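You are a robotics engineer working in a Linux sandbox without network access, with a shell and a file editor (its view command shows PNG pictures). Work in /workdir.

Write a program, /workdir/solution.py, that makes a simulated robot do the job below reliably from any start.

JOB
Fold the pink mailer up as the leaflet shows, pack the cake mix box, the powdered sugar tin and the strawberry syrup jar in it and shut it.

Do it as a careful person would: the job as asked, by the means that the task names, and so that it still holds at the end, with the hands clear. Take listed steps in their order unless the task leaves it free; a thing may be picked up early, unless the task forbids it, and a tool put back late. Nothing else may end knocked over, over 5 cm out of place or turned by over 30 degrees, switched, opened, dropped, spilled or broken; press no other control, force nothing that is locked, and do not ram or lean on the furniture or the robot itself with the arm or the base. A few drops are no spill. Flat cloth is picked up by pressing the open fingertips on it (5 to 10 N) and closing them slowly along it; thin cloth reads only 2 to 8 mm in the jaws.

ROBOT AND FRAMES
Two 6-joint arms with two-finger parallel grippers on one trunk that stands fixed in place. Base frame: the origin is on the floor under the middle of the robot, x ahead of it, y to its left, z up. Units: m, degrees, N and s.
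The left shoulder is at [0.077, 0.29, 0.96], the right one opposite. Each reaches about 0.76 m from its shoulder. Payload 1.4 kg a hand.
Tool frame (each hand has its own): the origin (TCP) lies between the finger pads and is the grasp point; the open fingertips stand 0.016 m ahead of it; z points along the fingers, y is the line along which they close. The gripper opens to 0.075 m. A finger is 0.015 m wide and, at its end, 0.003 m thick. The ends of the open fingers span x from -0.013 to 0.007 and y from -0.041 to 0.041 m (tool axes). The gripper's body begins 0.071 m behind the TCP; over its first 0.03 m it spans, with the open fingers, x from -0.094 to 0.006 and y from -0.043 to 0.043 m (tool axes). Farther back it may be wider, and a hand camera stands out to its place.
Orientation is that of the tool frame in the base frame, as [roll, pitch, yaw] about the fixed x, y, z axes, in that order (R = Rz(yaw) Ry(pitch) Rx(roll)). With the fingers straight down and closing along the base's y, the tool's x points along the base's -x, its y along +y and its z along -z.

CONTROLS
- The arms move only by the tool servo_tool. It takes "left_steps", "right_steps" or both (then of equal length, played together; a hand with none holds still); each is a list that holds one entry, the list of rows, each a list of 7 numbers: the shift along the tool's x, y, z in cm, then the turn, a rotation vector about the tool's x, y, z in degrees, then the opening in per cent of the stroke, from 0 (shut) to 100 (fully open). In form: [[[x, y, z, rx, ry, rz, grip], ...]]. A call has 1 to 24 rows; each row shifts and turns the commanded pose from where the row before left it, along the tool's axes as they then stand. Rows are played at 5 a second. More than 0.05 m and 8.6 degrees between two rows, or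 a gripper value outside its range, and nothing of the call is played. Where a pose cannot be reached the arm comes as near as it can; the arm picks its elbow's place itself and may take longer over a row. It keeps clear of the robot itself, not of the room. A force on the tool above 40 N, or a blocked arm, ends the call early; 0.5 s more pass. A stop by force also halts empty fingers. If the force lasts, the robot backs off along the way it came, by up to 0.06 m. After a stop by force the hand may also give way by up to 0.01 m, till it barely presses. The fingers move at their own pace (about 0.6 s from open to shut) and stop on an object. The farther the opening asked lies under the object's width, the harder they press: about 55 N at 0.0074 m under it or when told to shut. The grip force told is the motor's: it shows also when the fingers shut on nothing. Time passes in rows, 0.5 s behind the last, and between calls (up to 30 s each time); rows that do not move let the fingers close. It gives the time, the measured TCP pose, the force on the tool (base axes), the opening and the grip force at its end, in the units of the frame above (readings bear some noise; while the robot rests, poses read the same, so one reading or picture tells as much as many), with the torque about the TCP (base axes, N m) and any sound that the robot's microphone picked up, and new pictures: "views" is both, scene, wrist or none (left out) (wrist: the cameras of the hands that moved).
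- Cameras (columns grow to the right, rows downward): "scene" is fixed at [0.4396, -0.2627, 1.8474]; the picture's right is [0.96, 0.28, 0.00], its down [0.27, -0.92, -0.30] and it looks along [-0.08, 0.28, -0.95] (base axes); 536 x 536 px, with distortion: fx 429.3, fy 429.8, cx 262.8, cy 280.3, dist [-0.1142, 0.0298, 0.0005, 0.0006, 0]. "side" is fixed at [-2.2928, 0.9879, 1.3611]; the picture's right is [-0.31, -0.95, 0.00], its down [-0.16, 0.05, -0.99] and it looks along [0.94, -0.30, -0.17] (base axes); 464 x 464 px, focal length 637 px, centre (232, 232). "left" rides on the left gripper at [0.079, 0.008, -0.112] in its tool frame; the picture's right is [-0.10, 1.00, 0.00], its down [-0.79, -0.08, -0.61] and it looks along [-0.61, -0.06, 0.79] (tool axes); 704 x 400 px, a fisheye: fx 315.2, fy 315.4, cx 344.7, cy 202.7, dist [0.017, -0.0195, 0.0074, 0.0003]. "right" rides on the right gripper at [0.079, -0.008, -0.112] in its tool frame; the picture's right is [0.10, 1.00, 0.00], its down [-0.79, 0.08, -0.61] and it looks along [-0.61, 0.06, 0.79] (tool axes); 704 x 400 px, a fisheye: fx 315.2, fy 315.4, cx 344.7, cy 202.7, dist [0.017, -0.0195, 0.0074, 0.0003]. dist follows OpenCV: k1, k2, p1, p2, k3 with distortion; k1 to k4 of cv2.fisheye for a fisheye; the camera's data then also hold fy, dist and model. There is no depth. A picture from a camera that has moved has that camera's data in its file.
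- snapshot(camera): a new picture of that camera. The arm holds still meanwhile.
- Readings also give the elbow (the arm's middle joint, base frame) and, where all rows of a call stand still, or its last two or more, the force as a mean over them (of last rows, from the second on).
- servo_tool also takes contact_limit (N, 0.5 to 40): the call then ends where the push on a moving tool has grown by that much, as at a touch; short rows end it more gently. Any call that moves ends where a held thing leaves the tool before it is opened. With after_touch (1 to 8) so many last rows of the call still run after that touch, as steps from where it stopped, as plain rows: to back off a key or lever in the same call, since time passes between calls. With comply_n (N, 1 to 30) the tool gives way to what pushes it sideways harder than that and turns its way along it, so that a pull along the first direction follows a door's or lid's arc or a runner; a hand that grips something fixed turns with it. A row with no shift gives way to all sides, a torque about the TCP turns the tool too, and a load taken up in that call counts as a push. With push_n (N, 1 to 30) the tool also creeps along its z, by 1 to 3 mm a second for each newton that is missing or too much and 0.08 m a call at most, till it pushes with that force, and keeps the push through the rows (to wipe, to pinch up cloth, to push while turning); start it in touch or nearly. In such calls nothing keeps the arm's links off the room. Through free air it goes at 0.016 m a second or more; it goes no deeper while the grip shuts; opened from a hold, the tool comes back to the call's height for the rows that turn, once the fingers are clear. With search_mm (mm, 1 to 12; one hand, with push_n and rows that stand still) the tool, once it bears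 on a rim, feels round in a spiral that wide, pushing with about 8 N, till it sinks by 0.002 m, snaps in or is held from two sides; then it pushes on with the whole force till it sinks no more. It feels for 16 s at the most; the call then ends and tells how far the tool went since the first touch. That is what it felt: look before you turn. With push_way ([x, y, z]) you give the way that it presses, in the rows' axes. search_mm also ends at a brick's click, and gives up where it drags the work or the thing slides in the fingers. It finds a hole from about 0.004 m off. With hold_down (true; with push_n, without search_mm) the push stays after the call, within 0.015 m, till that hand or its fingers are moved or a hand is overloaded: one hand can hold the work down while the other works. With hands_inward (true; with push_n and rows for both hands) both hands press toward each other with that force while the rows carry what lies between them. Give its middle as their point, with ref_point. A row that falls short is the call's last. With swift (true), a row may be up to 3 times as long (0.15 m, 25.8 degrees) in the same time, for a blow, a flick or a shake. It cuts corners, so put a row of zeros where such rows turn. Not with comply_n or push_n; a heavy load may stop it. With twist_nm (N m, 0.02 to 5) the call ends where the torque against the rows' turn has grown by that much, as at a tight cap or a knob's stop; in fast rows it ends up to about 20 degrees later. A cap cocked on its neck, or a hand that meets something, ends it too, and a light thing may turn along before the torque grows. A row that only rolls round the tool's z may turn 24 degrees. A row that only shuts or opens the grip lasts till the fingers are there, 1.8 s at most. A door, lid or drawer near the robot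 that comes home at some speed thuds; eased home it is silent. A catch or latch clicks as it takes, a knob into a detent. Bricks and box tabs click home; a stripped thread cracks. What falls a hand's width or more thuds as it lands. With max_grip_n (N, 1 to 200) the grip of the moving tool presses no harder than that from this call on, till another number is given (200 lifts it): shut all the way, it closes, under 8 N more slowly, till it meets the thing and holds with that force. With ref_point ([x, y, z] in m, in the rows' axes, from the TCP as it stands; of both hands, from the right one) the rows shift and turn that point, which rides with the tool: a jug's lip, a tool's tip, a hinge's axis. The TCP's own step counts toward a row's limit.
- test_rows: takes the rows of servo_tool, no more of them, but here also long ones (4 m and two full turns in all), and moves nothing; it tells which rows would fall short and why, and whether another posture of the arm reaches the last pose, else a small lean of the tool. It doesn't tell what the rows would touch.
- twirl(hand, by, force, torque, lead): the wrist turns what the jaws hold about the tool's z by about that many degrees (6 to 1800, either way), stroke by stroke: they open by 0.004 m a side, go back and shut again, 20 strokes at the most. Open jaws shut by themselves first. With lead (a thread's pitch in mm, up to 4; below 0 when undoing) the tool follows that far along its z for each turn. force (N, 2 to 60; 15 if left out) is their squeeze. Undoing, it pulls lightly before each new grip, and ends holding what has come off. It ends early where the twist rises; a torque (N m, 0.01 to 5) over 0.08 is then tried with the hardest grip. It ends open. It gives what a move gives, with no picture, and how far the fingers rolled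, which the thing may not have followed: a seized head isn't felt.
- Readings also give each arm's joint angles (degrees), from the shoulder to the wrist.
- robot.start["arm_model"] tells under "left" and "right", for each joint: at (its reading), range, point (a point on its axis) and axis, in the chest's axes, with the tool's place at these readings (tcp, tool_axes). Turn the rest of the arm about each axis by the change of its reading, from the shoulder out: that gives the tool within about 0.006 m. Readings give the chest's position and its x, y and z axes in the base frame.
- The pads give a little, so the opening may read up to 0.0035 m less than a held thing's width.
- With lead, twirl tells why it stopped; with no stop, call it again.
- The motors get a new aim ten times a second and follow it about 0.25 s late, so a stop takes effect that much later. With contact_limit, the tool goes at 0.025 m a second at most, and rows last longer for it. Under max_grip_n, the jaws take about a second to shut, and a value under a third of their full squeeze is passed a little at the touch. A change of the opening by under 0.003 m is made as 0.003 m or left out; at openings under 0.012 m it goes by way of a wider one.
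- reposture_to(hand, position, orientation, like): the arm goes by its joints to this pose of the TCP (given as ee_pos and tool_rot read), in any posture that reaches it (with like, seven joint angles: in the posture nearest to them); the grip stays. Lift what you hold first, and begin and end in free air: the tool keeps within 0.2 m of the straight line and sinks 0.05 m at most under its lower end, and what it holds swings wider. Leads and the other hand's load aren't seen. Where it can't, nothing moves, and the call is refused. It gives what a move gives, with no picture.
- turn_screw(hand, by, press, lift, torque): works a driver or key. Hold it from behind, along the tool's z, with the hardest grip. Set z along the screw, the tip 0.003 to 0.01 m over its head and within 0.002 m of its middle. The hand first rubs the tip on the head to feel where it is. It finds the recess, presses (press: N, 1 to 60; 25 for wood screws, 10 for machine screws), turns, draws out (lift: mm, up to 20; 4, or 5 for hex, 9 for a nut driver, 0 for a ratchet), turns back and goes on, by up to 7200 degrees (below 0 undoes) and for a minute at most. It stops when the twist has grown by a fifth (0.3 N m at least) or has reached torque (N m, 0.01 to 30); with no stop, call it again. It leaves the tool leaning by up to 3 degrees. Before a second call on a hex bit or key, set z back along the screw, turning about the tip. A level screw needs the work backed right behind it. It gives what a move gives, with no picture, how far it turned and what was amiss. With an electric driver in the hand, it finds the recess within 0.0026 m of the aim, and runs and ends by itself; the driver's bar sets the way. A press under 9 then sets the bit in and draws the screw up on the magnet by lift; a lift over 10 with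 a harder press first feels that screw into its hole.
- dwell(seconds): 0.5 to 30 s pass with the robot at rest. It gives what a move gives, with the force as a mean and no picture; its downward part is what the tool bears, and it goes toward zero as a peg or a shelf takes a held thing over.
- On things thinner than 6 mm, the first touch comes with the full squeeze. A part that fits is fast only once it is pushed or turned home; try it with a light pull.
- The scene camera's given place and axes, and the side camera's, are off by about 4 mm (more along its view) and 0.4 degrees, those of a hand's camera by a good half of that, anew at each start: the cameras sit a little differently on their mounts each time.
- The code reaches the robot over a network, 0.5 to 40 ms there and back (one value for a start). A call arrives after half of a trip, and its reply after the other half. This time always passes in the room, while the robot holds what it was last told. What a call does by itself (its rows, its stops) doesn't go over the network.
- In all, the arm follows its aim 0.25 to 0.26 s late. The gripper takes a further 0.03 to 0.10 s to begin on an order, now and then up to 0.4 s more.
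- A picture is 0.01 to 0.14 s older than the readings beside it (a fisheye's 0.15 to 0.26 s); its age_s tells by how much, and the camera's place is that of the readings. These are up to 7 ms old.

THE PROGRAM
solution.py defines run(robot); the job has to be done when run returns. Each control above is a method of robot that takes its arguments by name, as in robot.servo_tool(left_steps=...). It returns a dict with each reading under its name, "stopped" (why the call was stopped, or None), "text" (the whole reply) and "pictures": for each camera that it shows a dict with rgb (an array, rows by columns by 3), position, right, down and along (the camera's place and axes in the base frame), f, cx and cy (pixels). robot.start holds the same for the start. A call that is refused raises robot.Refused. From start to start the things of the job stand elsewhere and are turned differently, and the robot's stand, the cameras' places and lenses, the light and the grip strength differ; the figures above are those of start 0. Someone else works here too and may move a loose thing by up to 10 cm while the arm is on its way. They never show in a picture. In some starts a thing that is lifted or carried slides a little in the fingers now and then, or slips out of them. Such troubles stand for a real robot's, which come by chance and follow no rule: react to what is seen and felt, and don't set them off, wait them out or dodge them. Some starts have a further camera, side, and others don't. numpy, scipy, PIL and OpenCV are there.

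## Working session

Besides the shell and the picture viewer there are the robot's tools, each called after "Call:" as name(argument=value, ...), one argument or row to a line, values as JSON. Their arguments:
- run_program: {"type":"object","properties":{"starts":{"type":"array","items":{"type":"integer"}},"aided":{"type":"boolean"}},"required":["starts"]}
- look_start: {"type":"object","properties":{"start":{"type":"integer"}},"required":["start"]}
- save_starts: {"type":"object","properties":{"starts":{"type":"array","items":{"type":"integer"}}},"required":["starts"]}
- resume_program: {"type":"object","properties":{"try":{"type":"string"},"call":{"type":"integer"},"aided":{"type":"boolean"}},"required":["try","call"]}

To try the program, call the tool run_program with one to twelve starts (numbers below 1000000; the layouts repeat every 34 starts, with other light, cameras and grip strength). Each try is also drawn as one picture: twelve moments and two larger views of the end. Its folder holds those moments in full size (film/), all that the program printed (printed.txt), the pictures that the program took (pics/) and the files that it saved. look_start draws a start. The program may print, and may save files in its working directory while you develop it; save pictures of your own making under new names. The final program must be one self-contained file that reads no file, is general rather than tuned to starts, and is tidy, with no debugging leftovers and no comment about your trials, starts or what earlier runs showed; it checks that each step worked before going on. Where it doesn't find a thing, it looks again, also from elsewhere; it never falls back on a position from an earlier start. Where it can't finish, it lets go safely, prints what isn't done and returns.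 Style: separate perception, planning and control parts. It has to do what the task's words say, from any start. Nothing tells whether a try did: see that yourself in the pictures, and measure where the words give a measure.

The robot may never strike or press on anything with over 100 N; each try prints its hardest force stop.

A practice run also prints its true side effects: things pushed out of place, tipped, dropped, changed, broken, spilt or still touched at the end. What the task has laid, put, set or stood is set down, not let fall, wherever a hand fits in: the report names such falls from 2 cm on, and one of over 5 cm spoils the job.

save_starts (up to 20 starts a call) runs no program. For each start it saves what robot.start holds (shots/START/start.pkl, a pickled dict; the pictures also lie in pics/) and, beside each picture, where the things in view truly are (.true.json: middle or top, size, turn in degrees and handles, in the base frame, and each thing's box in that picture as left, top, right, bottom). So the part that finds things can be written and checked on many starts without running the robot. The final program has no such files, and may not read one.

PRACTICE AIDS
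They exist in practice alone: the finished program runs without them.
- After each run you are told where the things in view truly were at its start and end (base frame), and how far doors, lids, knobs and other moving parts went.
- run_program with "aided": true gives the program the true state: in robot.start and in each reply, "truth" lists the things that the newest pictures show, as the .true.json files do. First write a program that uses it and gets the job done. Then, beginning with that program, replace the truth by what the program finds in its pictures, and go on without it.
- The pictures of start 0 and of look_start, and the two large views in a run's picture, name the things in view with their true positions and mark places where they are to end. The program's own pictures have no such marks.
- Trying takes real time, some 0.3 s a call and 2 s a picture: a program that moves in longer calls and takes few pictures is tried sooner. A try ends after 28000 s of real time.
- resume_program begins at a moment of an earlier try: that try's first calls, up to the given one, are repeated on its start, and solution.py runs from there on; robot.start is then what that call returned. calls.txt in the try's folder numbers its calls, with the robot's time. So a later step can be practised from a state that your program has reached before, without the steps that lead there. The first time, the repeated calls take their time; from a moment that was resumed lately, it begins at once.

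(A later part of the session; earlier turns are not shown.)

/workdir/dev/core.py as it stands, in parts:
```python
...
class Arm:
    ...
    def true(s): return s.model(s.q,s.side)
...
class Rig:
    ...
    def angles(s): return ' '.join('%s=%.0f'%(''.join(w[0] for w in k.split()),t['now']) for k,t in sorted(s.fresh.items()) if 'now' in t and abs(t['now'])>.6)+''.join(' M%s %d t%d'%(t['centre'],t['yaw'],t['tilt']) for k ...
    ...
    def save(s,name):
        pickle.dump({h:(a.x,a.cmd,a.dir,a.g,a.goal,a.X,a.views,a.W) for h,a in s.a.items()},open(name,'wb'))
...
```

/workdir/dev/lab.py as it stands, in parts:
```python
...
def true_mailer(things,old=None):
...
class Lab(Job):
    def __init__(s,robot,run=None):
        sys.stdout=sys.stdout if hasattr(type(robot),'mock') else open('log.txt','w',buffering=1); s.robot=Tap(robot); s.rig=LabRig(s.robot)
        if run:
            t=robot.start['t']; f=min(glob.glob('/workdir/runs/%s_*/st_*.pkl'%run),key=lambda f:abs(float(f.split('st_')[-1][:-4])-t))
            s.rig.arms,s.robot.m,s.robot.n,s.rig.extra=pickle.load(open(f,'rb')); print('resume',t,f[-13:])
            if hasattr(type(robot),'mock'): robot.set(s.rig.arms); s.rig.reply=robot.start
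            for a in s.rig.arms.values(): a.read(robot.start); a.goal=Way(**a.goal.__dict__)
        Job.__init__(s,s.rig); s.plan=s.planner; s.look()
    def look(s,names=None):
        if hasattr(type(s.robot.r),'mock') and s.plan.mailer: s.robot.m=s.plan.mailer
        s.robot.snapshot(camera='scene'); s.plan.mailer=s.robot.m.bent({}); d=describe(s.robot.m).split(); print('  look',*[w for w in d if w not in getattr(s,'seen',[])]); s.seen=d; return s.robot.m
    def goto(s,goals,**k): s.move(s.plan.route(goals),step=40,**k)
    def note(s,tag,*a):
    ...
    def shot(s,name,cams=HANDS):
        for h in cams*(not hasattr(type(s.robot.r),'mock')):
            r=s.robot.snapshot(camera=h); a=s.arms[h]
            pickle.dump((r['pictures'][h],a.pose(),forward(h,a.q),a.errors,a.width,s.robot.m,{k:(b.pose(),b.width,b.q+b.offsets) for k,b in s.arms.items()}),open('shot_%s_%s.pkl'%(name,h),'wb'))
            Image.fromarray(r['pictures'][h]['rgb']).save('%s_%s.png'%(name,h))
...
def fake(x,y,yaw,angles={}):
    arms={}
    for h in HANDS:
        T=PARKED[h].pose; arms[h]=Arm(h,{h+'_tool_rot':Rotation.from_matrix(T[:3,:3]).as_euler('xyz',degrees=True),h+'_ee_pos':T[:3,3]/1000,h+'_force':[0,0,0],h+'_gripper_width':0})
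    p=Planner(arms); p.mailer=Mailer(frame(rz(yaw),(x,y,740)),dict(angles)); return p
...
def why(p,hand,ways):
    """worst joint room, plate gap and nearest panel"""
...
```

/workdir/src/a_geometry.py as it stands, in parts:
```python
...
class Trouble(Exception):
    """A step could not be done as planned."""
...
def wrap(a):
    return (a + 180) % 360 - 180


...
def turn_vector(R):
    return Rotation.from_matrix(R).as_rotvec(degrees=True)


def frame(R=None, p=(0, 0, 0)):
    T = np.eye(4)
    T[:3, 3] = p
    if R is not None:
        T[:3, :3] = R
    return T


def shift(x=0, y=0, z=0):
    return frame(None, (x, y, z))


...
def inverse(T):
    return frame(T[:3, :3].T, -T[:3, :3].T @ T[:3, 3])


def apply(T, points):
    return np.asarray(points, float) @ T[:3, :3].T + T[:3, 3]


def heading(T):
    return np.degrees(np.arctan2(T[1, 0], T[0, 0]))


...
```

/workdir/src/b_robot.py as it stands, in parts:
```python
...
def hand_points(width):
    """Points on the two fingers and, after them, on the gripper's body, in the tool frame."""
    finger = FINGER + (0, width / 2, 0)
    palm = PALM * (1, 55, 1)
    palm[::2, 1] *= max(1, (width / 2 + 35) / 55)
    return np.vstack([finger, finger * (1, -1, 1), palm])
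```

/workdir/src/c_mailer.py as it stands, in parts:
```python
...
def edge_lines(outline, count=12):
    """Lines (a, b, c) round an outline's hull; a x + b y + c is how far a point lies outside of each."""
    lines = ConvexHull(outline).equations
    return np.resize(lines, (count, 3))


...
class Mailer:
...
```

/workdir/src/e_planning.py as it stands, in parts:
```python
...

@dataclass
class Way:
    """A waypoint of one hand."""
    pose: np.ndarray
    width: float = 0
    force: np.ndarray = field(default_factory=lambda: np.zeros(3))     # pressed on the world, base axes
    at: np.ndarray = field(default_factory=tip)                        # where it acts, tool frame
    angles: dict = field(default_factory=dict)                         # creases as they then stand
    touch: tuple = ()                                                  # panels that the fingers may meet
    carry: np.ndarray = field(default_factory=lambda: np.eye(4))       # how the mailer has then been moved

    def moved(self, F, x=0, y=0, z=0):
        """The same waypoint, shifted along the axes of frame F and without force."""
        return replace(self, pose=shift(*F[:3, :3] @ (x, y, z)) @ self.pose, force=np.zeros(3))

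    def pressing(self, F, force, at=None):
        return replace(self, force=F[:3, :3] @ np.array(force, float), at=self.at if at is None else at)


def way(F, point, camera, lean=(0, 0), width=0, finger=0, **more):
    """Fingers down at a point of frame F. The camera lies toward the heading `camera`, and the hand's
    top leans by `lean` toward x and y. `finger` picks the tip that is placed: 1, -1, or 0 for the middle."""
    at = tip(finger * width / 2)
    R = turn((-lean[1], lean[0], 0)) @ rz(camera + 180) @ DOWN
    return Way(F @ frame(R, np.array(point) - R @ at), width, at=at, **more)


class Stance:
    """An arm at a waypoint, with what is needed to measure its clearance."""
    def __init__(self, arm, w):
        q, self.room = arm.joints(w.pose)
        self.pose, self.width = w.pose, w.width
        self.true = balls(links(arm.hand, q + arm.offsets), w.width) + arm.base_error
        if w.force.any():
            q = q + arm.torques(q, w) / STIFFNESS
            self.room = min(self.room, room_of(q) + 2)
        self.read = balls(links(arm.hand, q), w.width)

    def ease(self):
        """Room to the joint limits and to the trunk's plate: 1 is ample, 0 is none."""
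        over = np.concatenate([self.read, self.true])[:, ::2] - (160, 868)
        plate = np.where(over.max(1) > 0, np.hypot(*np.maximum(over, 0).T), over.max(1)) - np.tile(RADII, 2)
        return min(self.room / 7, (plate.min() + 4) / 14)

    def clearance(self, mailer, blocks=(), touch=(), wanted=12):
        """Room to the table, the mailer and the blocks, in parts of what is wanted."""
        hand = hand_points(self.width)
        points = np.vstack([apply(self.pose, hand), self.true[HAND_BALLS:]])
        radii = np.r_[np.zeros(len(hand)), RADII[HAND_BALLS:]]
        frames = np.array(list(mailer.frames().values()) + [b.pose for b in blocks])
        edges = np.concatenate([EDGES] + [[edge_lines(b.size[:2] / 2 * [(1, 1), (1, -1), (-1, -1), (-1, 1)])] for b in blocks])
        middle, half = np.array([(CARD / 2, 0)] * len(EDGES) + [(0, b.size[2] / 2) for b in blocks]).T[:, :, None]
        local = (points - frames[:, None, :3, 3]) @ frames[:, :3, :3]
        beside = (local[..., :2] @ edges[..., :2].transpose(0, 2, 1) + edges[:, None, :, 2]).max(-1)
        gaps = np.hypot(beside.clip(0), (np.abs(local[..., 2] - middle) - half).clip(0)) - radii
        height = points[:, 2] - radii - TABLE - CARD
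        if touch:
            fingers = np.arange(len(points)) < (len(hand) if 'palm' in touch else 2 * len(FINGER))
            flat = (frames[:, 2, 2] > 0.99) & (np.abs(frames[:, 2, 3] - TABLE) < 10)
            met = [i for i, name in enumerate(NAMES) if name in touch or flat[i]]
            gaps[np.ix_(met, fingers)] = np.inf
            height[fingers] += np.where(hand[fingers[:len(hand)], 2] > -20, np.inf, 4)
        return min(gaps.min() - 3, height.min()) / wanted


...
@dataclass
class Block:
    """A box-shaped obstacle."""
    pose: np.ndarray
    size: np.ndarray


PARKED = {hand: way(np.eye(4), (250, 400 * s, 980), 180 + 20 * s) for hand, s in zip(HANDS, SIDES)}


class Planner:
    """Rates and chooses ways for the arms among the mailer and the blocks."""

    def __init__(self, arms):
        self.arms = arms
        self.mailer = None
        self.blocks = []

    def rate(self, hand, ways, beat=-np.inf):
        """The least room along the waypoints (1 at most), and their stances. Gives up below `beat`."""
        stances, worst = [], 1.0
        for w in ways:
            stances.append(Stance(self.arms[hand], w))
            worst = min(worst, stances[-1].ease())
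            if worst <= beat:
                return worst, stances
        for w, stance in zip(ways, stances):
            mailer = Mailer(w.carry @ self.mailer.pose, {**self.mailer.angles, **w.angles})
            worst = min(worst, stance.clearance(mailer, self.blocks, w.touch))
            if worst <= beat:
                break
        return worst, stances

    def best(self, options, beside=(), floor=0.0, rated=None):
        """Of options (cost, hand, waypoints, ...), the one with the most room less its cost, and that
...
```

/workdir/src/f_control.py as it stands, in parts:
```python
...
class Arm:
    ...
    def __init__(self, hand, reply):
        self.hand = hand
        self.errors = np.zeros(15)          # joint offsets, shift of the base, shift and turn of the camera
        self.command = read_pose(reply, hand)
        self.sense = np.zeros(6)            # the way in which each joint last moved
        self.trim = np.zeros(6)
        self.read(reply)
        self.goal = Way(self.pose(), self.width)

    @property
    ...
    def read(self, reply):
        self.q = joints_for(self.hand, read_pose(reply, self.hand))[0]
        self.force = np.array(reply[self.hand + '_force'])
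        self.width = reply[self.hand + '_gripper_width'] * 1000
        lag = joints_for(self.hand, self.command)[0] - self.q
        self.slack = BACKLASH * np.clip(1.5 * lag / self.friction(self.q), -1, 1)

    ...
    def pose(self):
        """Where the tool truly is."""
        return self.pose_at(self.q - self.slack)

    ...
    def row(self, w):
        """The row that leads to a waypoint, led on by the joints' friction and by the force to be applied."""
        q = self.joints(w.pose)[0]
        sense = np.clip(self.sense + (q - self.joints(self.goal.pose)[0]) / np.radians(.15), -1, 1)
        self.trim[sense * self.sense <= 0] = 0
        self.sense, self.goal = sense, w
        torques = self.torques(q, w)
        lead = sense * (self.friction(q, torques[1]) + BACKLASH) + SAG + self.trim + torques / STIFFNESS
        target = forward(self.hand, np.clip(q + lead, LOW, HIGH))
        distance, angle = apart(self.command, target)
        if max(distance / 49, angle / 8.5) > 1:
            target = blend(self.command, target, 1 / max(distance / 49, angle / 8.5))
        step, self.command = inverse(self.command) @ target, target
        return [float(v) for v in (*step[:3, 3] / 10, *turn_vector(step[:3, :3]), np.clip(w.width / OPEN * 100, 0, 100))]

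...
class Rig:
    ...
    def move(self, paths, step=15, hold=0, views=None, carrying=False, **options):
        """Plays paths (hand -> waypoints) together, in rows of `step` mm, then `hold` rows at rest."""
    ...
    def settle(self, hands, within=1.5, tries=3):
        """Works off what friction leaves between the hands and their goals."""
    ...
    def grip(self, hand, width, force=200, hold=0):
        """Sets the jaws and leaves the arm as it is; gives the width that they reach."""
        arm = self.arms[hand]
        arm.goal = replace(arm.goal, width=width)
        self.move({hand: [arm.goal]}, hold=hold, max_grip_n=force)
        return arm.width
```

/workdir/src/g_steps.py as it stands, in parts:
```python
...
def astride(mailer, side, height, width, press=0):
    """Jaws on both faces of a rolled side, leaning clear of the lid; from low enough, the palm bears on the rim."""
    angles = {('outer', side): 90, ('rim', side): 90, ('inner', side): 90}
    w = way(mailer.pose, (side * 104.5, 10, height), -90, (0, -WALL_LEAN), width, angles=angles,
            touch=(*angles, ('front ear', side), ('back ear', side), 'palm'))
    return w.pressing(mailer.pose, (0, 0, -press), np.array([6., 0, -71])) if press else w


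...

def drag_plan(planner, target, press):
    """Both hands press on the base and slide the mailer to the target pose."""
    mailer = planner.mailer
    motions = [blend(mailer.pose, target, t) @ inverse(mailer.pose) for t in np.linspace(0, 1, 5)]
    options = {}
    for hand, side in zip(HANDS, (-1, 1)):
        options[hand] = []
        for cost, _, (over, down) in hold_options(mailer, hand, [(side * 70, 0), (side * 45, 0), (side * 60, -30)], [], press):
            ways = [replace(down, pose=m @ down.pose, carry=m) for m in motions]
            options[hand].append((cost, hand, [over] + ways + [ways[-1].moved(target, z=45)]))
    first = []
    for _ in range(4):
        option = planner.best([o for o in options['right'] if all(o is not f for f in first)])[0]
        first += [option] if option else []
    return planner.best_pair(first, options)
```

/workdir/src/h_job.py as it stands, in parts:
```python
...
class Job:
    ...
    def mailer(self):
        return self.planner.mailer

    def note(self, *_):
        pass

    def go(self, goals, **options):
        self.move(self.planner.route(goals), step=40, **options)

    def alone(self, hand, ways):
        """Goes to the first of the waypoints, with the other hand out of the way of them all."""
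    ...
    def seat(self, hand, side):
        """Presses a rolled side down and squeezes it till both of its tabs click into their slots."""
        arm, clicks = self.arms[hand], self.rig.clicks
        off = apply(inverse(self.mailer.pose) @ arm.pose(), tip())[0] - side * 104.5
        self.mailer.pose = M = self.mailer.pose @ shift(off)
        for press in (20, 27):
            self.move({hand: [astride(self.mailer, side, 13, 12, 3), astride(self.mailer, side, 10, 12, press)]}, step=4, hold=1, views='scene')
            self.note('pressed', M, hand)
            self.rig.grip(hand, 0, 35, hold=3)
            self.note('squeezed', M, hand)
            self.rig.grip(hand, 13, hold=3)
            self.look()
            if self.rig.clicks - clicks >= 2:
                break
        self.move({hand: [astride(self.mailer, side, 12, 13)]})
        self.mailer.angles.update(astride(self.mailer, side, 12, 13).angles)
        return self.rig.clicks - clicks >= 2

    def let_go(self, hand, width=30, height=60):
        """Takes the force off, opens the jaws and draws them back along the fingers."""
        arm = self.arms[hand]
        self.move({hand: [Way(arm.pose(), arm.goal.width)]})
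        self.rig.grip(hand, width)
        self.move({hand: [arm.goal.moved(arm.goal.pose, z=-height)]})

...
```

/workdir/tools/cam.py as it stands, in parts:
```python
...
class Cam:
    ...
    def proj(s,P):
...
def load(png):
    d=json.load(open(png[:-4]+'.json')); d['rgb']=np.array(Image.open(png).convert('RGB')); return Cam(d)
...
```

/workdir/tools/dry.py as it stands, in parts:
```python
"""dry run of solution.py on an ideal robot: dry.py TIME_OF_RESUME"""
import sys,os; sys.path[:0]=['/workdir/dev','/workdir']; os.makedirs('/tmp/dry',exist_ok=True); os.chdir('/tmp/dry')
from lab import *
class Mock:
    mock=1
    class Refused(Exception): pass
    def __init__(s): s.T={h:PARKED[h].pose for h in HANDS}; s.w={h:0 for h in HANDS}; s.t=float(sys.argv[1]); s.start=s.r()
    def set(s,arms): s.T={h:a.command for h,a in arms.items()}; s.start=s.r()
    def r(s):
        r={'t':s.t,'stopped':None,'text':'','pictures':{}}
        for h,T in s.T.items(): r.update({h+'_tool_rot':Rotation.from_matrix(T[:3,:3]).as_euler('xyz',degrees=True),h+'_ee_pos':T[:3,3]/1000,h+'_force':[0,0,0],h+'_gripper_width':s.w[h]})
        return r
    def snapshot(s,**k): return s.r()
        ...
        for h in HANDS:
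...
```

```bash
cd /workdir; python3 - <<'E'
p='src/e_planning.py'; s=open(p).read()
s=s.replace("""        self.pose, self.width = w.pose, w.width
""","""        self.pose, self.width, self.load = w.pose, w.width, arm.load
""")
a=s.index("        points = np.vstack([apply(self.pose, hand)"); b=s.index("        middle, half =")
s=s[:a]+"""        points = np.vstack([apply(self.pose, np.vstack([hand, self.load])), self.true[HAND_BALLS:]])
        radii = np.r_[np.zeros(len(hand) + len(self.load)), RADII[HAND_BALLS:]]
        frames = np.array(list(mailer.frames().values()) + [b.pose for b in blocks])
        edges = np.concatenate([EDGES] + [[b.edges] for b in blocks])
"""+s[b:]
s=s.replace("[(0, b.size[2] / 2) for b in blocks]","[(b.size[2] / 2,) * 2 for b in blocks]")
s=s.replace("met = [i for i, name in enumerate(NAMES) if name in touch or flat[i]]","met = [i for i, name in enumerate(NAMES + [b.name for b in blocks]) if name in touch or (flat[i] and name in PANELS)]")
a=s.index("@dataclass\nclass Block"); b=s.index("PARKED =")
s=s[:a]+'''class Block:
    """An upright box or cylinder; its frame lies in the middle of its foot."""

    def __init__(self, name, pose, size, round_=False):
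        self.name, self.pose, self.size, self.round = name, pose, np.array(size, float), round_
        turns = np.arange(0, 360, 30)
        self.outline = self.size[:2] / 2 * (np.c_[cos(turns), sin(turns)] if round_ else [(1, 1), (-1, 1), (-1, -1), (1, -1)])
        self.edges = edge_lines(self.outline)

    def at(self, pose):
        return Block(self.name, pose, self.size, self.round)

    def corners(self):
        return apply(self.pose, [(x, y, z) for z in (0, self.size[2]) for x, y in self.outline])


'''+s[b:]
open(p,'w').write(s)
p='src/f_control.py'; s=open(p).read()
s=s.replace("""        self.read(reply)
        self.goal = Way(self.pose(), self.width)
""","""        self.holding = False                # while it is, the jaws are told to shut
        self.load = np.zeros((0, 3))        # points on what it carries, in the tool frame
        self.read(reply)
        self.goal = Way(self.pose(), self.width)
""")
s=s.replace("""        return [float(v) for v in (*step[:3, 3] / 10, *turn_vector(step[:3, :3]), np.clip(w.width / OPEN * 100, 0, 100))]""",
"""        opening = 0 if self.holding else np.clip(w.width / OPEN * 100, 0, 100)
        return [float(v) for v in (*step[:3, 3] / 10, *turn_vector(step[:3, :3]), opening)]""")
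s=s.replace("""        arm.goal = replace(arm.goal, width=width)
        self.move({hand: [arm.goal]}, hold=hold, max_grip_n=force)
        return arm.width""","""        arm.holding, arm.load, arm.goal = width == 0, np.zeros((0, 3)), replace(arm.goal, width=width)
        self.move({hand: [arm.goal]}, hold=hold, max_grip_n=force)
        if arm.holding:
            arm.goal = replace(arm.goal, width=arm.width)
        return arm.width""")
open(p,'w').write(s)
p='src/g_steps.py'; s=open(p).read()
a=s.index("def drag_plan(")
s=s[:a]+'''# Where the goods stand in the box, and how far the hand leans away from the lid to set them there.
PLACES = {'tin': ((34, 29), (36, 32)), 'cake': ((-36, 4), (25, 30)), 'jar': ((42, -27), (22, 16))}


def pack_options(mailer, good, mirror):
    """Ways that take a good from where it stands, and ways that set it in its place in the box."""
    (x, y), leans = PLACES[good.name]
    width, height = good.size[0], good.size[2]
    options = []
    for hand, lean, spin, skew in product(HANDS, leans, range(0, 360, 20 if good.round else 180), (0, 15, -15) if good.round else (0,)):
        grasp = way(np.eye(4), (0, 2, height - 20), -90, (0, -lean), touch=(good.name, 'board'))
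        source, target = good.pose @ frame(rz(spin)), mailer.pose @ frame(rz(skew), (mirror * x, y, CARD))
        take = replace(grasp, pose=source @ grasp.pose, width=min(OPEN, width + 22))
        put = replace(grasp, pose=target @ grasp.pose, width=width + 7)
        ways = [take.moved(source, y=-15, z=65), take, put.moved(target, y=-20, z=100), put.moved(target, y=-3, z=45), put]
        options.append((0.004 * abs(skew) + 0.02 * abs(lean - leans[0]), hand, ways, source, target))
    return options


'''+s[a:]
open(p,'w').write(s)
p='src/h_job.py'; s=open(p).read()
a=s.index("        for press in (20, 27):"); b=s.index("    def let_go(")
s=s[:a]+'''        for press in (19, 22, 25):
            self.move({hand: [astride(self.mailer, side, 15, 14, 3), astride(self.mailer, side, 13, 14, press)]}, step=4, hold=1)
            self.rig.grip(hand, 0, 6, hold=2)
            self.rig.grip(hand, 14, hold=2)
            self.look()
            self.note('pressed', M, hand)
            if self.rig.clicks - clicks >= 2:
                break
        else:
            return False
        self.move({hand: [astride(self.mailer, side, 20, 30), astride(self.mailer, side, 13, 30, 20)]}, step=5, hold=1)
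        self.move({hand: [astride(self.mailer, side, 25, 30)]})
        self.mailer.angles.update(arm.goal.angles)
        return True

    def pack(self, good, mirror=1, squeeze=14):
        option, value = self.planner.best(pack_options(self.mailer, good, mirror), floor=-1)
        if not option:
            raise Trouble(f'no hand reaches the {good.name}')
        _, hand, (over, take, above, lower, put), source, target = option
        arm, M = self.arms[hand], self.mailer.pose
        self.note('pack %s %s %.2f' % (good.name, hand, value), take, put)
        self.alone(hand, option[2])
        self.move({hand: [take.moved(source, z=15)]})
        self.rig.settle([hand], 2)
        self.move({hand: [take]})
        held = self.rig.grip(hand, 0, squeeze)
        self.note('taken', source, hand)
        self.planner.blocks.remove(good)
        self.move({hand: [replace(take.moved(source, z=45), width=held)]}, carrying=True)
        arm.load = apply(inverse(take.pose), good.corners())
        self.go({hand: replace(above, width=held)}, carrying=True)
        self.move({hand: [replace(lower, width=held)]}, carrying=True)
        self.rig.settle([hand], 1.5)
        self.move({hand: [replace(put, width=held).pressing(M, (0, 0, -2))]}, step=8, carrying=True)
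        self.note('put', M, hand)
        self.rig.grip(hand, put.width)
        self.move({hand: [lower, above]})
        self.planner.blocks.append(good.at(target))

'''+s[b:]
open(p,'w').write(s)
p='dev/lab.py'; s=open(p).read()
s=s.replace("a.read(robot.start); a.goal=Way(**a.goal.__dict__)","a.read(robot.start); a.goal=Way(**a.goal.__dict__); a.__dict__.setdefault('holding',False); a.__dict__.setdefault('load',np.zeros((0,3)))")
s=s.replace("    def goto(s,","""    def goods(s):
        G={}
        for n,k,sz in(('cake mix box','cake',(54,105,28)),('powdered sugar tin','tin',(55,55,28)),('strawberry syrup jar','jar',(45,45,43))):
            t=s.robot.things.get(n) or dict(centre={'cake':[.554,-.152,.766],'tin':[.616,-.219,.766],'jar':[.7,-.246,.773]}[k],yaw=55)
            G[k]=Block(k,frame(rz(t['yaw']+90),np.array(t['centre'])*1000-(0,0,sz[2]/2)),sz,k!='cake')
        return G
    def goto(s,""")
open(p,'w').write(s)
E
cat > solution.py <<'E'
import sys; sys.path.insert(0,'/workdir/dev')
from lab import *
@guarded
def run(robot):
    j=Lab(robot,'052'); j.let_go('right'); j.look(); G=j.goods(); j.planner.blocks=list(G.values())
    for k in ('tin','cake','jar'):
        j.pack(G[k]); j.look(); g=j.goods()[k]; print(k,apply(inverse(j.mailer.pose),g.pose[:3,3]),wrap(heading(g.pose)-heading(j.mailer.pose)))
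    j.shot('a',['right'])
E
time python3 tools/dry.py 417.1
```

```text
resume 417.1 /st_416.8.pkl
  look M(403,106,-88.2) fr=89 l.ou=90 l.frea=90 ba=89 r.frea=90 r.ou=90 l.ri=89 l.baea=90 r.ri=92 r.baea=90 l.in=90 r.in=89
  look
pack tin right -0.12 [333 203  20] cam-137 lean[-26 -25] || [34 31 11] cam-90 lean[  0 -36]
  look
tin [332.  202.1  12. ] -126.8476102659946
pack cake right -0.03 [261 143  20] cam-37 lean[ 20 -15] || [-36   6  11] cam-90 lean[  0 -25]
  look
cake [263.1 142.3  12. ] -126.8476102659946
Traceback (most recent call last):
  File "/workdir/dev/lab.py", line 97, in run
    try: f(robot)
         ~^^^^^^^
  File "/workdir/solution.py", line 7, in run
    j.pack(G[k]); j.look(); g=j.goods()[k]; print(k,apply(inverse(j.mailer.pose),g.pose[:3,3]),wrap(heading(g.pose)-heading(j.mailer.pose)))
    ~~~~~~^^^^^^
  File "/workdir/src/h_job.py", line 212, in pack
    raise Trouble(f'no hand reaches the {good.name}')
lab.Trouble: no hand reaches the jar

t 460.0
real	0m3.848s
user	0m3.239s
sys	0m0.497s
```

```bash
cd /workdir; cat > /tmp/t.py <<'E'
import sys; sys.path.insert(0,'/workdir/dev')
from lab import *
box={'front':89,'back':89,**{(n,s):90 for n in('front ear','back ear','outer','rim','inner') for s in SIDES}}
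p=fake(403,106,-88,box)
G={k:Block(k,frame(rz(145),c),sz,k!='cake') for k,c,sz in(('cake',(554,-152,752),(54,105,28)),('tin',(616,-219,752),(55,55,28)),('jar',(700,-246,752),(45,45,43)))}
for k in G:
    O=pack_options(p.mailer,G[k],1); R=[(p.rate(o[1],o[2])[0]-o[0],o) for o in O]; v,o=max(R,key=lambda r:r[0]); print(k,'%.2f'%v,o[1],why(p,o[1],o[2]))
E
python3 /tmp/t.py
```

```text
cake -0.07 right 4[ -1l.in:[3,63,-58]]
tin -0.13 right 3[ 10li:[-84,31,-48]] 4[ -2r.in:[5,-66,-62]]
jar -6.66 right 0[j2=-76/r-44 ] 1[j2=-76/r-47 ] 4[ 5r.in:[3,-51,-38]]
```

```bash
cd /workdir; cat > /tmp/t.py <<'E'
import sys,json; sys.path.insert(0,'/workdir/dev')
from lab import *
p=fake(403,106,-88,{})
out=[]
for s in range(34):
    T={}
    for f in glob.glob(f'/workdir/shots/{s}/pics/*.true.json'):
        J=json.load(open(f)); T.update({t['name']:t for t in (J if isinstance(J,list) else J['things'])})
    o=''
    for n,k,sz in(('cake mix box','cake',(54,105,28)),('powdered sugar tin','tin',(55,55,28)),('strawberry syrup jar','jar',(45,45,43))):
        if n not in T: o+=' ?'; continue
        t=T[n]; F=frame(rz(t['yaw']+90),np.array(t['centre'])*1000-(0,0,sz[2]/2)); best=None
        for lean in range(0,80,5):
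            ok=[(h,sp) for h in HANDS for sp in range(0,360,180 if k=='cake' else 20) for sg in (1,) if Stance(p.arms[h],way(F@frame(rz(sp)),(0,2,sz[2]-20),-90,(0,-lean*sg),75).moved(F,z=20)).ease()>.6]
            if ok: best=lean; break
        o+=' %s(%.0f,%.0f%s)%s'%(k[0],*F[:2,3],',%d'%t['yaw'] if k=='cake' else '',best)
    print(s,o)
E
python3 /tmp/t.py
```

```text
0  c(602,-230,-155)15 t(583,-141)15 j(524,-75)0
1  c(476,-150,13)0 t(477,-242)0 j(522,-318)0
2  c(739,-197,-159)50 t(726,-107)50 j(672,-37)45
3  c(658,-267,175)30 t(686,-180)35 j(668,-94)40
4  c(644,-194,-167)25 t(644,-102)30 j(600,-26)30
5  c(599,-16,28)30 t(624,-103)30 j(686,-166)40
6  c(654,-24,-37)45 t(585,-83)20 j(555,-166)0
7  c(542,-146,39)5 t(583,-227)0 j(656,-276)30
8  c(623,-114,49)30 t(677,-187)35 j(757,-223)55
9  c(608,-85,146)40 t(674,-22)45 j(700,62)50
10  c(542,-156,54)5 t(603,-224)15 j(686,-253)35
11  c(375,-173,85)0 t(462,-200)0 j(549,-182)0
12  c(571,-210,-106)0 t(491,-166)0 j(403,-167)0
13  c(543,-98,128)0 t(625,-59)30 j(676,14)50
14  c(723,-99,-87)None t(633,-84)30 j(550,-114)0
15  c(467,-643,-139)25 t(423,-562)0 j(349,-515)0
16  c(541,-138,56)5 t(604,-204)20 j(688,-231)35
17  c(693,-195,166)40 t(733,-113)50 j(729,-25)60
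18  c(533,-245,-105)0 t(452,-203)0 j(364,-205)0
19  c(696,-214,168)40 t(733,-131)50 j(725,-43)55
20  c(698,-182,-167)40 t(697,-91)45 j(653,-14)40
21  c(564,-183,57)10 t(628,-248)20 j(712,-273)40
22  c(551,-144,13)10 t(552,-235)0 j(596,-311)0
23  c(644,-180,62)40 t(714,-239)40 j(800,-256)65
24  c(758,-232,-103)None t(676,-193)35 j(588,-200)0
25  c(640,-11,-29)40 t(579,-79)20 j(560,-165)0
26  c(478,-144,-5)0 t(451,-231)0 j(470,-318)0
27  c(392,-156,32)0 t(423,-242)0 j(489,-301)0
28  c(721,-126,-109)None t(643,-78)35 j(555,-75)15
29  c(547,-507,-116)None t(475,-450)0 j(388,-436)0
30  c(681,-319,-163)35 t(673,-228)30 j(623,-155)25
31  c(675,-232,-126)45 t(614,-164)20 j(531,-135)0
32  c(575,-118,70)20 t(652,-166)30 j(740,-171)50
33  c(753,-171,-124)None t(691,-104)45 j(607,-78)25
```

```bash
cd /workdir
python3 - <<'E'
p='src/e_planning.py'; s=open(p).read()
s=s.replace("""    carry: np.ndarray = field(""","""    room: float = 12                                                   # the clearance that is ample here
    carry: np.ndarray = field(""")
s=s.replace("stance.clearance(mailer, self.blocks, w.touch))","stance.clearance(mailer, self.blocks, w.touch, w.room))")
s=s.replace("""        self.blocks = []
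""","""        self.blocks = []
        self.table = None       # lines round the part of the table that things were seen to stand on
""")
open(p,'w').write(s)
p='src/g_steps.py'; s=open(p).read()
a=s.index("# Where the goods stand"); b=s.index("def drag_plan(")
s=s[:a]+'''# Where the goods stand in the box, and how far the hand leans away from the lid to set them there.
PLACES = {'tin': ((32, 29), (33, 38)), 'cake': ((-33, 4), (26, 32)), 'jar': ((37, -27), (21, 27))}


def grasp_of(good, lean, tilt=0, skew=0):
    """Open jaws round a good that stands at the origin, across its width."""
    F = frame(rz(skew) @ ry(tilt), (0, 0, good.size[2] - 17))
    return way(F, (0, 2 if lean > 0 else -2, 0), -90, (0, -lean), min(OPEN, good.size[0] + 22), touch=(good.name, 'board'), room=6)


def set_at(grasp, pose, **changes):
    return replace(grasp, pose=pose @ grasp.pose, **changes)


def take_ways(grasp, source):
    down = set_at(grasp, source)
    return [down.moved(down.pose, z=-15).moved(source, z=50), down]


def pack_options(mailer, good):
    """Ways that take a good from where it stands and set it in its place in the box."""
    (x, y), leans = PLACES[good.name]
    options = []
    for hand, lean, spin, skew in product(HANDS, leans, range(0, 360, 20 if good.round else 180), (0, 15, -15) if good.round else (0,)):
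        grasp, source, target = grasp_of(good, lean), good.pose @ frame(rz(spin)), mailer.pose @ frame(rz(skew), (x, y, CARD))
        put = set_at(grasp, target, width=good.size[0] + 7, room=1)
        ways = take_ways(grasp, source) + [put.moved(target, y=-20, z=100), put.moved(target, y=-3, z=45), put]
        options.append((0.004 * abs(skew) + 0.02 * abs(lean - leans[0]), hand, ways, source, target))
    return options


def free_spots(planner, good, hand):
    """Places on the table within the hand's easy reach where a good may stand for a while, the best first."""
    reach = np.hypot(*good.size[:2]) / 2 if not good.round else good.size[0] / 2
    spots = np.array(list(product(range(280, 660, 20), range(-560, 560, 20))), float)
    others = [(b.pose, b.edges, 22) for b in planner.blocks if b is not good] + [(planner.mailer.pose, EDGES[0], 55)]
    room = -(spots @ planner.table[:, :2].T + planner.table[:, 2]).max(1) - 0.6 * reach
    for pose, edges, gap in others:
        local = (spots - pose[:2, 3]) @ pose[:2, :2]
        room = np.minimum(room, (local @ edges[:, :2].T + edges[:, 2]).max(1) - reach - gap)
    worth = np.minimum(room, 25) - 0.15 * np.abs(np.linalg.norm(spots - MOUNT[hand][:2], axis=1) - 440)
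    chosen = []
    for k in np.argsort(-worth):
        if room[k] > 0 and all(np.linalg.norm(spots[k] - c) > 70 for c in chosen):
            chosen.append(spots[k])
    return chosen[:4]


def fetch_plan(planner, good):
    """Ways that take a far good in whatever grasp reaches it, and set it down where it can be taken anew."""
    slants = [(0, 0)] if good.round else list(product((0, 8, -8, 15, -15), (0, 10, -10, 18, -18)))
    takes = []
    for hand, lean, spin, (tilt, skew) in product(HANDS, (15, 30, 42, 50, -15, -28, -37, -43, -47), range(0, 360, 15 if good.round else 180), slants):
        grasp, source = grasp_of(good, lean, tilt, skew), good.pose @ frame(rz(spin))
        takes.append((0.004 * abs(lean) + 0.025 * np.hypot(tilt, skew), hand, take_ways(grasp, source), source, grasp))
    taken, value = planner.best(takes, floor=-1)
    if not taken:
        return None, value
    _, hand, ways, source, grasp = taken
    options = []
    for (k, spot), spin in product(enumerate(free_spots(planner, good, hand)), range(0, 360, 20)):
        radial = np.degrees(np.arctan2(*(spot - MOUNT[hand][:2])[::-1]))
        target = frame(rz(radial - 90 + spin), (*spot, TABLE))
        over, put = take_ways(replace(grasp, width=min(OPEN, good.size[0] + 14)), target)
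        options.append((0.1 * k + 0.3 * abs(sin(spin)), hand, [over, put.moved(target, z=25), put], target))
    for _ in range(6):
        option = planner.best(options, floor=-0.5)[0]
        if not option:
            break
        options = [o for o in options if o is not option]
        if planner.best(pack_options(planner.mailer, good.at(option[3])), floor=0.3)[0]:
            return (0, hand, ways + option[2], source, option[3]), value
    return None, value


'''+s[b:]
open(p,'w').write(s)
p='src/h_job.py'; s=open(p).read()
a=s.index("    def pack(self"); b=s.index("        arm, M = self.arms[hand], self.mailer.pose\n        self.note('pack")
s=s[:a]+'''    def pack(self, good):
        option, value = self.planner.best(pack_options(self.mailer, good), floor=0.3)
        if not option:
            option, value = fetch_plan(self.planner, good)
            if not option:
                raise Trouble(f'no hand reaches the {good.name}')
            good = self.transfer(good, option, value)
            option, value = self.planner.best(pack_options(self.mailer, good), floor=-0.3)
        return self.transfer(good, option, value)

    def transfer(self, good, option, value, squeeze=14):
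        _, hand, (over, take, above, lower, put), source, target = option
'''+s[b:]
s=s.replace("""        self.planner.blocks.append(good.at(target))
""","""        self.planner.blocks.append(good.at(target))
        return self.planner.blocks[-1]
""")
open(p,'w').write(s)
E
cat > dev/layouts.py <<'E'
from lab import *
import json
BOX={'front':89,'back':89,**{(n,s):90 for n in('front ear','back ear','outer','rim','inner') for s in SIDES}}
def layout(s):
    T={}
    for f in glob.glob(f'/workdir/shots/{s}/pics/*.true.json'):
        J=json.load(open(f)); T.update({t['name']:t for t in (J if isinstance(J,list) else J['things'])})
    G={k:Block(k,frame(rz(T[n]['yaw']+90),np.array(T[n]['centre'])*1000-(0,0,sz[2]/2)),sz,k!='cake') for n,k,sz in(('cake mix box','cake',(54,105,28)),('powdered sugar tin','tin',(55,55,28)),('strawberry syrup jar','jar',(45,45,43)))}
    a,b=G['cake'].pose[:3,3],G['jar'].pose[:3,3]
    return true_mailer(list(T.values())),G
def blank_points(m): return np.vstack([apply(m.pose,np.c_[p.outline,np.zeros(len(p.outline))]) for p in PANELS.values()])
E
cat > /tmp/t.py <<'E'
import sys; sys.path.insert(0,'/workdir/dev')
from layouts import *
import cam
ims=[]
for s in (16,2,14,23,29,11):
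    m,G=layout(s); print(s,[apply(inverse(G['tin'].pose)*0+inverse(frame(G['cake'].pose[:3,:3],G['tin'].pose[:3,3])),G[k].pose[:3,3])[:2].round() for k in G])
    c=cam.load(glob.glob(f'/workdir/shots/{s}/pics/*scene.png')[0]); F=frame(G['cake'].pose[:3,:3],G['tin'].pose[:3,3])
    X,Y=np.meshgrid(np.arange(-200,200),np.arange(130,-130,-1)); u=c.proj(apply(F,np.stack([X,Y,X*0],-1))/1000).astype(np.float32)
    im=cv2.remap(c.rgb,u[...,0],u[...,1],cv2.INTER_CUBIC); im[::50,::5]=255; im[::5,::50]=255; ims.append(im)
Image.fromarray(np.vstack([np.hstack(ims[:3]),np.hstack(ims[3:])])).save('/workdir/v/m.png')
E
python3 /tmp/t.py
```

```text
16 [array([ 89., -19.]), array([ 0., -0.]), array([-85., -25.])]
2 [array([ 89., -20.]), array([ 0., -0.]), array([-85., -25.])]
14 [array([ 89., -20.]), array([0., 0.]), array([-84., -26.])]
23 [array([ 90., -19.]), array([ 0., -0.]), array([-84., -25.])]
29 [array([ 90., -20.]), array([ 0., -0.]), array([-84., -26.])]
11 [array([ 89., -19.]), array([0., 0.]), array([-85., -26.])]
```

View /workdir/v/m.png

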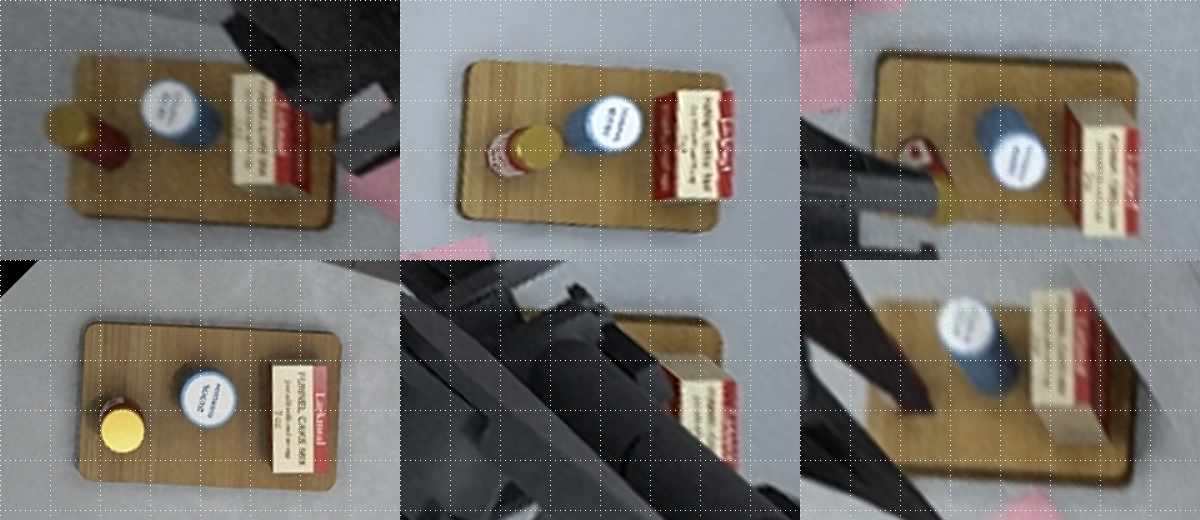

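```bash
cd /workdir; cat >> dev/layouts.py <<'E'
def board(G): return Block('board',frame(G['cake'].pose[:3,:3],G['tin'].pose[:3,3])@frame(rz(-3),(0,-15,-12)),(260,160,12))
def table(m,G): return ConvexHull(np.vstack([blank_points(m),board(G).corners()])[:,:2]).equations
E
cat > /tmp/t.py <<'E'
import sys; sys.path.insert(0,'/workdir/dev')
from layouts import *
for s in map(int,sys.argv[1:]):
    m,G=layout(s); p=fake(403,126,-88,BOX); p.blocks=list(G.values())+[board(G)]; p.table=table(m,G); o=''; t=time.time()
    for g in sorted(G.values(),key=lambda g:np.linalg.norm(g.pose[:2,3]-(60,-300))):
        op,v=p.best(pack_options(p.mailer,g),floor=.3)
        if op: o+=' %s %s%.1f'%(g.name[0],op[1][0],v)
        else:
            op,v=fetch_plan(p,g); o+=' %s F%.1f'%(g.name[0],v)+(op[1][0]+vec(op[4][:2,3]) if op else 'NONE')
        p.blocks.remove(g)
        if op: p.blocks.append(g.at(p.mailer.pose@shift(*PLACES[g.name][0],3)))
    print(s,o,'%.0fs'%(time.time()-t))
E
export OMP_NUM_THREADS=1 OPENBLAS_NUM_THREADS=1; (python3 /tmp/t.py $(seq 0 16) > /tmp/a.txt &  python3 /tmp/t.py $(seq 17 33) > /tmp/b.txt; wait); paste -d'|' /tmp/a.txt /tmp/b.txt
```

```text
0  j r1.0 c F0.9NONE t r0.5 0s|17  c F0.8r(460,-120) t F0.6NONE j F-1.0NONE 5s
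1  t r0.5 c F0.9NONE j r1.0 1s|18  j r1.0 t r0.5 c F0.9NONE 1s
2  j F0.8r(440,-80) c F0.8NONE t F0.8r(480,-100) 1s|19  c F0.8NONE t F0.8r(520,-100) j F-1.0NONE 1s
3  c F0.9r(460,-120) t F0.8NONE j F0.8r(460,-120) 5s|20  c F0.8NONE j F0.8r(540,-140) t F0.8r(500,-80) 1s
4  c F0.9r(460,-120) j F0.9r(460,-120) t F0.8NONE 5s|21  c F0.9NONE t r0.5 j F0.8r(460,-120) 1s
5  t r0.5 c F0.9NONE j F0.8NONE 3s|22  t r0.5 c F0.9NONE j r1.0 1s
6  j r1.0 t r0.5 c F-0.3NONE 1s|23  c F0.8NONE t F0.8r(580,-60) j F-1.0NONE 1s
7  c F0.9NONE t r0.5 j r0.9 1s|24  j r1.0 t r0.5 c F-1.0NONE 1s
8  c F0.9r(400,-120) t F0.8NONE j F-0.4r(460,-120) 4s|25  j r1.0 t r0.5 c F-1.0NONE 1s
9  c F0.6NONE t F0.8r(440,-80) j F-1.0NONE 1s|26  t r0.5 j r1.0 c F0.9r(320,-100) 1s
10  c F0.9r(420,-100) t F0.9NONE j F0.8r(440,-100) 5s|27  c F0.9NONE t r0.5 j r1.0 1s
11  c l1.0 t F0.9NONE j r1.0 1s|28  j r1.0 t r0.5 c F0.3NONE 0s
12  j r1.0 t r0.5 c F0.9NONE 1s|29  j r1.0 t r0.5 c F0.7NONE 1s
13  c F0.7NONE t r0.5 j F0.8r(280,340) 1s|30  j r0.9 t r0.5 c F0.8r(440,-120) 0s
14  j r1.0 t r0.5 c F-1.0NONE 1s|31  j r1.0 t r0.5 c F0.8r(380,-100) 0s
15  j r1.0 t r0.5 c F0.7NONE 1s|32  c F0.9r(400,-120) t F0.9NONE j F0.8r(460,-100) 5s
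16  c F0.9NONE t r0.5 j F0.8r(440,-80) 1s|33  j r0.9 t F0.8r(460,-80) c F-0.2r(280,360) 1s
```

```bash
cd /workdir; cat > /tmp/u.py <<'E'
import sys; sys.path.insert(0,'/workdir/dev')
from layouts import *
for s,k,placed in ((1,'cake',['tin']),(1,'cake',[]),(3,'tin',['cake']),(7,'cake',[])):
    m,G=layout(s); p=fake(403,126,-88,BOX); p.blocks=[G[k],board(G)]+[G[n].at(p.mailer.pose@shift(*PLACES[n][0],3)) for n in placed]
    O=pack_options(p.mailer,G[k]); R=[(p.rate('right',o[2][2:])[0]-o[0],o) for o in O]; v,o=max(R,key=lambda r:r[0]); print(s,k,'%.2f'%v,why(p,'right',o[2]),'|',[round(p.rate('right',[w])[0],1) for w in o[2]])
    print([round(Stance(p.arms['right'],o[2][-1]).clearance(Mailer(shift(x=2000)),[b],o[2][-1].touch,1),1) for b in p.blocks])
E
python3 /tmp/u.py
```

```text
1 cake 0.15 0[j5=-175/r-57 ] 1[j5=-175/r-57 ] 4[ 0l.in:[5,65,-62]] | [np.float64(-8.1), np.float64(-8.1), 1.0, 1.0, np.float64(0.3)]
[np.float64(49.1), np.float64(49.1), np.float64(3.1)]
1 cake 0.15 0[j5=-175/r-57 ] 1[j5=-175/r-57 ] 4[ 0l.in:[5,65,-62]] | [np.float64(-8.1), np.float64(-8.1), 1.0, 1.0, np.float64(0.3)]
[np.float64(49.1), np.float64(49.1)]
3 tin -2.84 0[j2=-76/r-13 ] 1[j2=-76/r-11 ] 2[ 6fl:[-94,-66,-62]] 3[ -3li:[-94,-33,-62]] 4[ -3li:[-76,-64,-58]] | [np.float64(-1.8), np.float64(-1.6), 1.0, np.float64(-2.7), np.float64(-2.8)]
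[np.float64(48.6), np.float64(48.6), np.float64(-2.0)]
7 cake 0.15 0[j5=164/r-70 ] 1[j5=164/r-56 ] 4[ 0l.in:[5,65,-62]] | [np.float64(-10.0), np.float64(-8.0), 1.0, 1.0, np.float64(0.3)]
[np.float64(49.1), np.float64(49.1)]
```

```bash
cd /workdir; sed -i "s/(width \/ 2 + 35) \/ 55/(width \/ 2 + 33) \/ 55/" src/b_robot.py; sed -i "s/^PLACES = .*/PLACES = {'tin': ((32, 28), (38, 42)), 'cake': ((-32, 4), (26, 32)), 'jar': ((37, -28), (21, 26))}/" src/g_steps.py; export OMP_NUM_THREADS=1 OPENBLAS_NUM_THREADS=1; (python3 /tmp/t.py $(seq 0 16) > /tmp/a.txt &  python3 /tmp/t.py $(seq 17 33) > /tmp/b.txt; wait); paste -d'|' /tmp/a.txt /tmp/b.txt
```

```text
0  j r1.0 c F0.9NONE t r1.0 0s|17  c F0.8r(460,-120) t F0.6NONE j F-1.0NONE 4s
1  t r1.0 c r0.9 j r1.0 0s|18  j r1.0 t l1.0 c F0.9NONE 0s
2  j F0.8r(440,-80) c F0.8NONE t F0.8r(480,-100) 1s|19  c F0.8r(520,-100) t F0.8NONE j F-1.0NONE 3s
3  c r0.9 t F0.8NONE j F0.8r(460,-120) 4s|20  c F0.8NONE j F0.8r(540,-140) t r0.4 0s
4  c r0.9 j F0.9r(460,-120) t F0.8NONE 4s|21  c r0.9 t F0.9NONE j F0.8r(460,-120) 4s
5  t r1.0 c r0.9 j F0.8r(480,-80) 1s|22  t r1.0 c r0.9 j r1.0 0s
6  j r1.0 t r1.0 c F-0.3NONE 0s|23  c F0.8r(520,-120) t F0.8NONE j F-1.0NONE 3s
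7  c r0.9 t F0.9NONE j F0.9NONE 5s|24  j r1.0 t r1.0 c F-1.0NONE 0s
8  c r0.9 t F0.8NONE j F-0.4r(460,-120) 5s|25  j r1.0 t r1.0 c F-1.0NONE 1s
9  c F0.6NONE t F0.8r(440,-80) j F-1.0NONE 1s|26  t r1.0 j r1.0 c F0.9r(320,-100) 0s
10  c r0.9 t F0.9NONE j F0.8r(440,-100) 5s|27  c r0.9 t F0.9NONE j r1.0 3s
11  c l1.0 t F0.9NONE j r1.0 1s|28  j r1.0 t r1.0 c F0.3NONE 0s
12  j r1.0 t l1.0 c F0.9NONE 0s|29  j r1.0 t r1.0 c F0.7r(460,-120) 0s
13  c F0.7NONE t r1.0 j F0.8r(280,340) 0s|30  j r0.9 t r1.0 c F0.8r(440,-120) 0s
14  j r1.0 t r1.0 c F-1.0NONE 0s|31  j r1.0 t r1.0 c F0.8r(380,-100) 0s
15  j r1.0 t r1.0 c F0.7NONE 0s|32  c r0.9 t F0.9NONE j F0.8r(460,-100) 5s
16  c r0.9 t F0.9NONE j F0.8r(440,-80) 4s|33  j r0.9 t r0.9 c F-0.2r(280,360) 0s
```

```bash
cd /workdir; cat > /tmp/u.py <<'E'
import sys; sys.path.insert(0,'/workdir/dev')
from layouts import *
for s,k in ((23,'jar'),(17,'jar'),(9,'jar'),(14,'cake'),(24,'cake'),(25,'cake'),(6,'cake')):
    m,G=layout(s); p=fake(403,126,-88,BOX); p.blocks=[G[k],board(G)]; g=G[k]; R=[]
    for h,lean,spin,(tilt,skew) in product(HANDS,(42,50,55,-28,-37,-43,-47,-52),range(0,360,15 if g.round else 180),[(0,0)] if g.round else list(product((0,8,-8,15,-15,20,-20),(0,10,-10,18,-18,25,-25)))):
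        w=take_ways(grasp_of(g,lean,tilt,skew),g.pose@frame(rz(spin))); e=min(Stance(p.arms[h],x).ease() for x in w)
        R.append((min(e,1)-.001*abs(lean)-.01*np.hypot(tilt,skew),h,lean,tilt,skew,w))
    R.sort(key=lambda r:-r[0])
    for r in R[:2]: print(s,k,'%.2f'%r[0],*r[1:5],why(p,r[1],r[5]),'%.1f'%p.rate(r[1],r[5])[0])
E
python3 /tmp/u.py
```

```text
23 jar -2.38 right 55 0 0 0[j2=-76/r-11 ] 1[j2=-76/r-16 8table] -2.3
23 jar -2.70 right 55 0 0 0[j2=-76/r-11 ] 1[j2=-76/r-18 ] -2.6
17 jar -1.69 right 55 0 0 0[j2=-62/r2 ] 1[j2=-76/r-11 ] -1.6
17 jar -1.69 right 55 0 0 0[j2=-59/r5 ] 1[j2=-76/r-11 ] -1.6
9 jar 0.95 left 50 0 0 0[ 2fl:B16] 1[ -32fl:B17] -5.3
9 jar 0.95 left 50 0 0 0[ -5fl:B16] 1[ -19fl:B17] -3.2
14 cake 0.62 right 55 -20 -25 1[ 5table] 0.9
14 cake -0.34 right 50 -20 -25 1[j2=-65/r0 ] 0.0
24 cake 0.62 right 55 -20 -25 1[ 5table] 0.9
24 cake -0.99 right 50 -20 -25 1[j2=-69/r-4 ] -0.6
25 cake 0.96 left 42 0 0 0[ -12fl:B14] 1[ -43fl:B16] -7.1
25 cake 0.95 left 50 0 0 0[ -44fl:B14] 1[ -33fl:B14] -7.3
6 cake 0.95 left 50 0 0 0[ -21fl:B14] 1[ -42fl:B16] -6.9
6 cake 0.94 left 55 0 0 0[ -34fl:B14] 1[ -31fl:B16] -5.7
```

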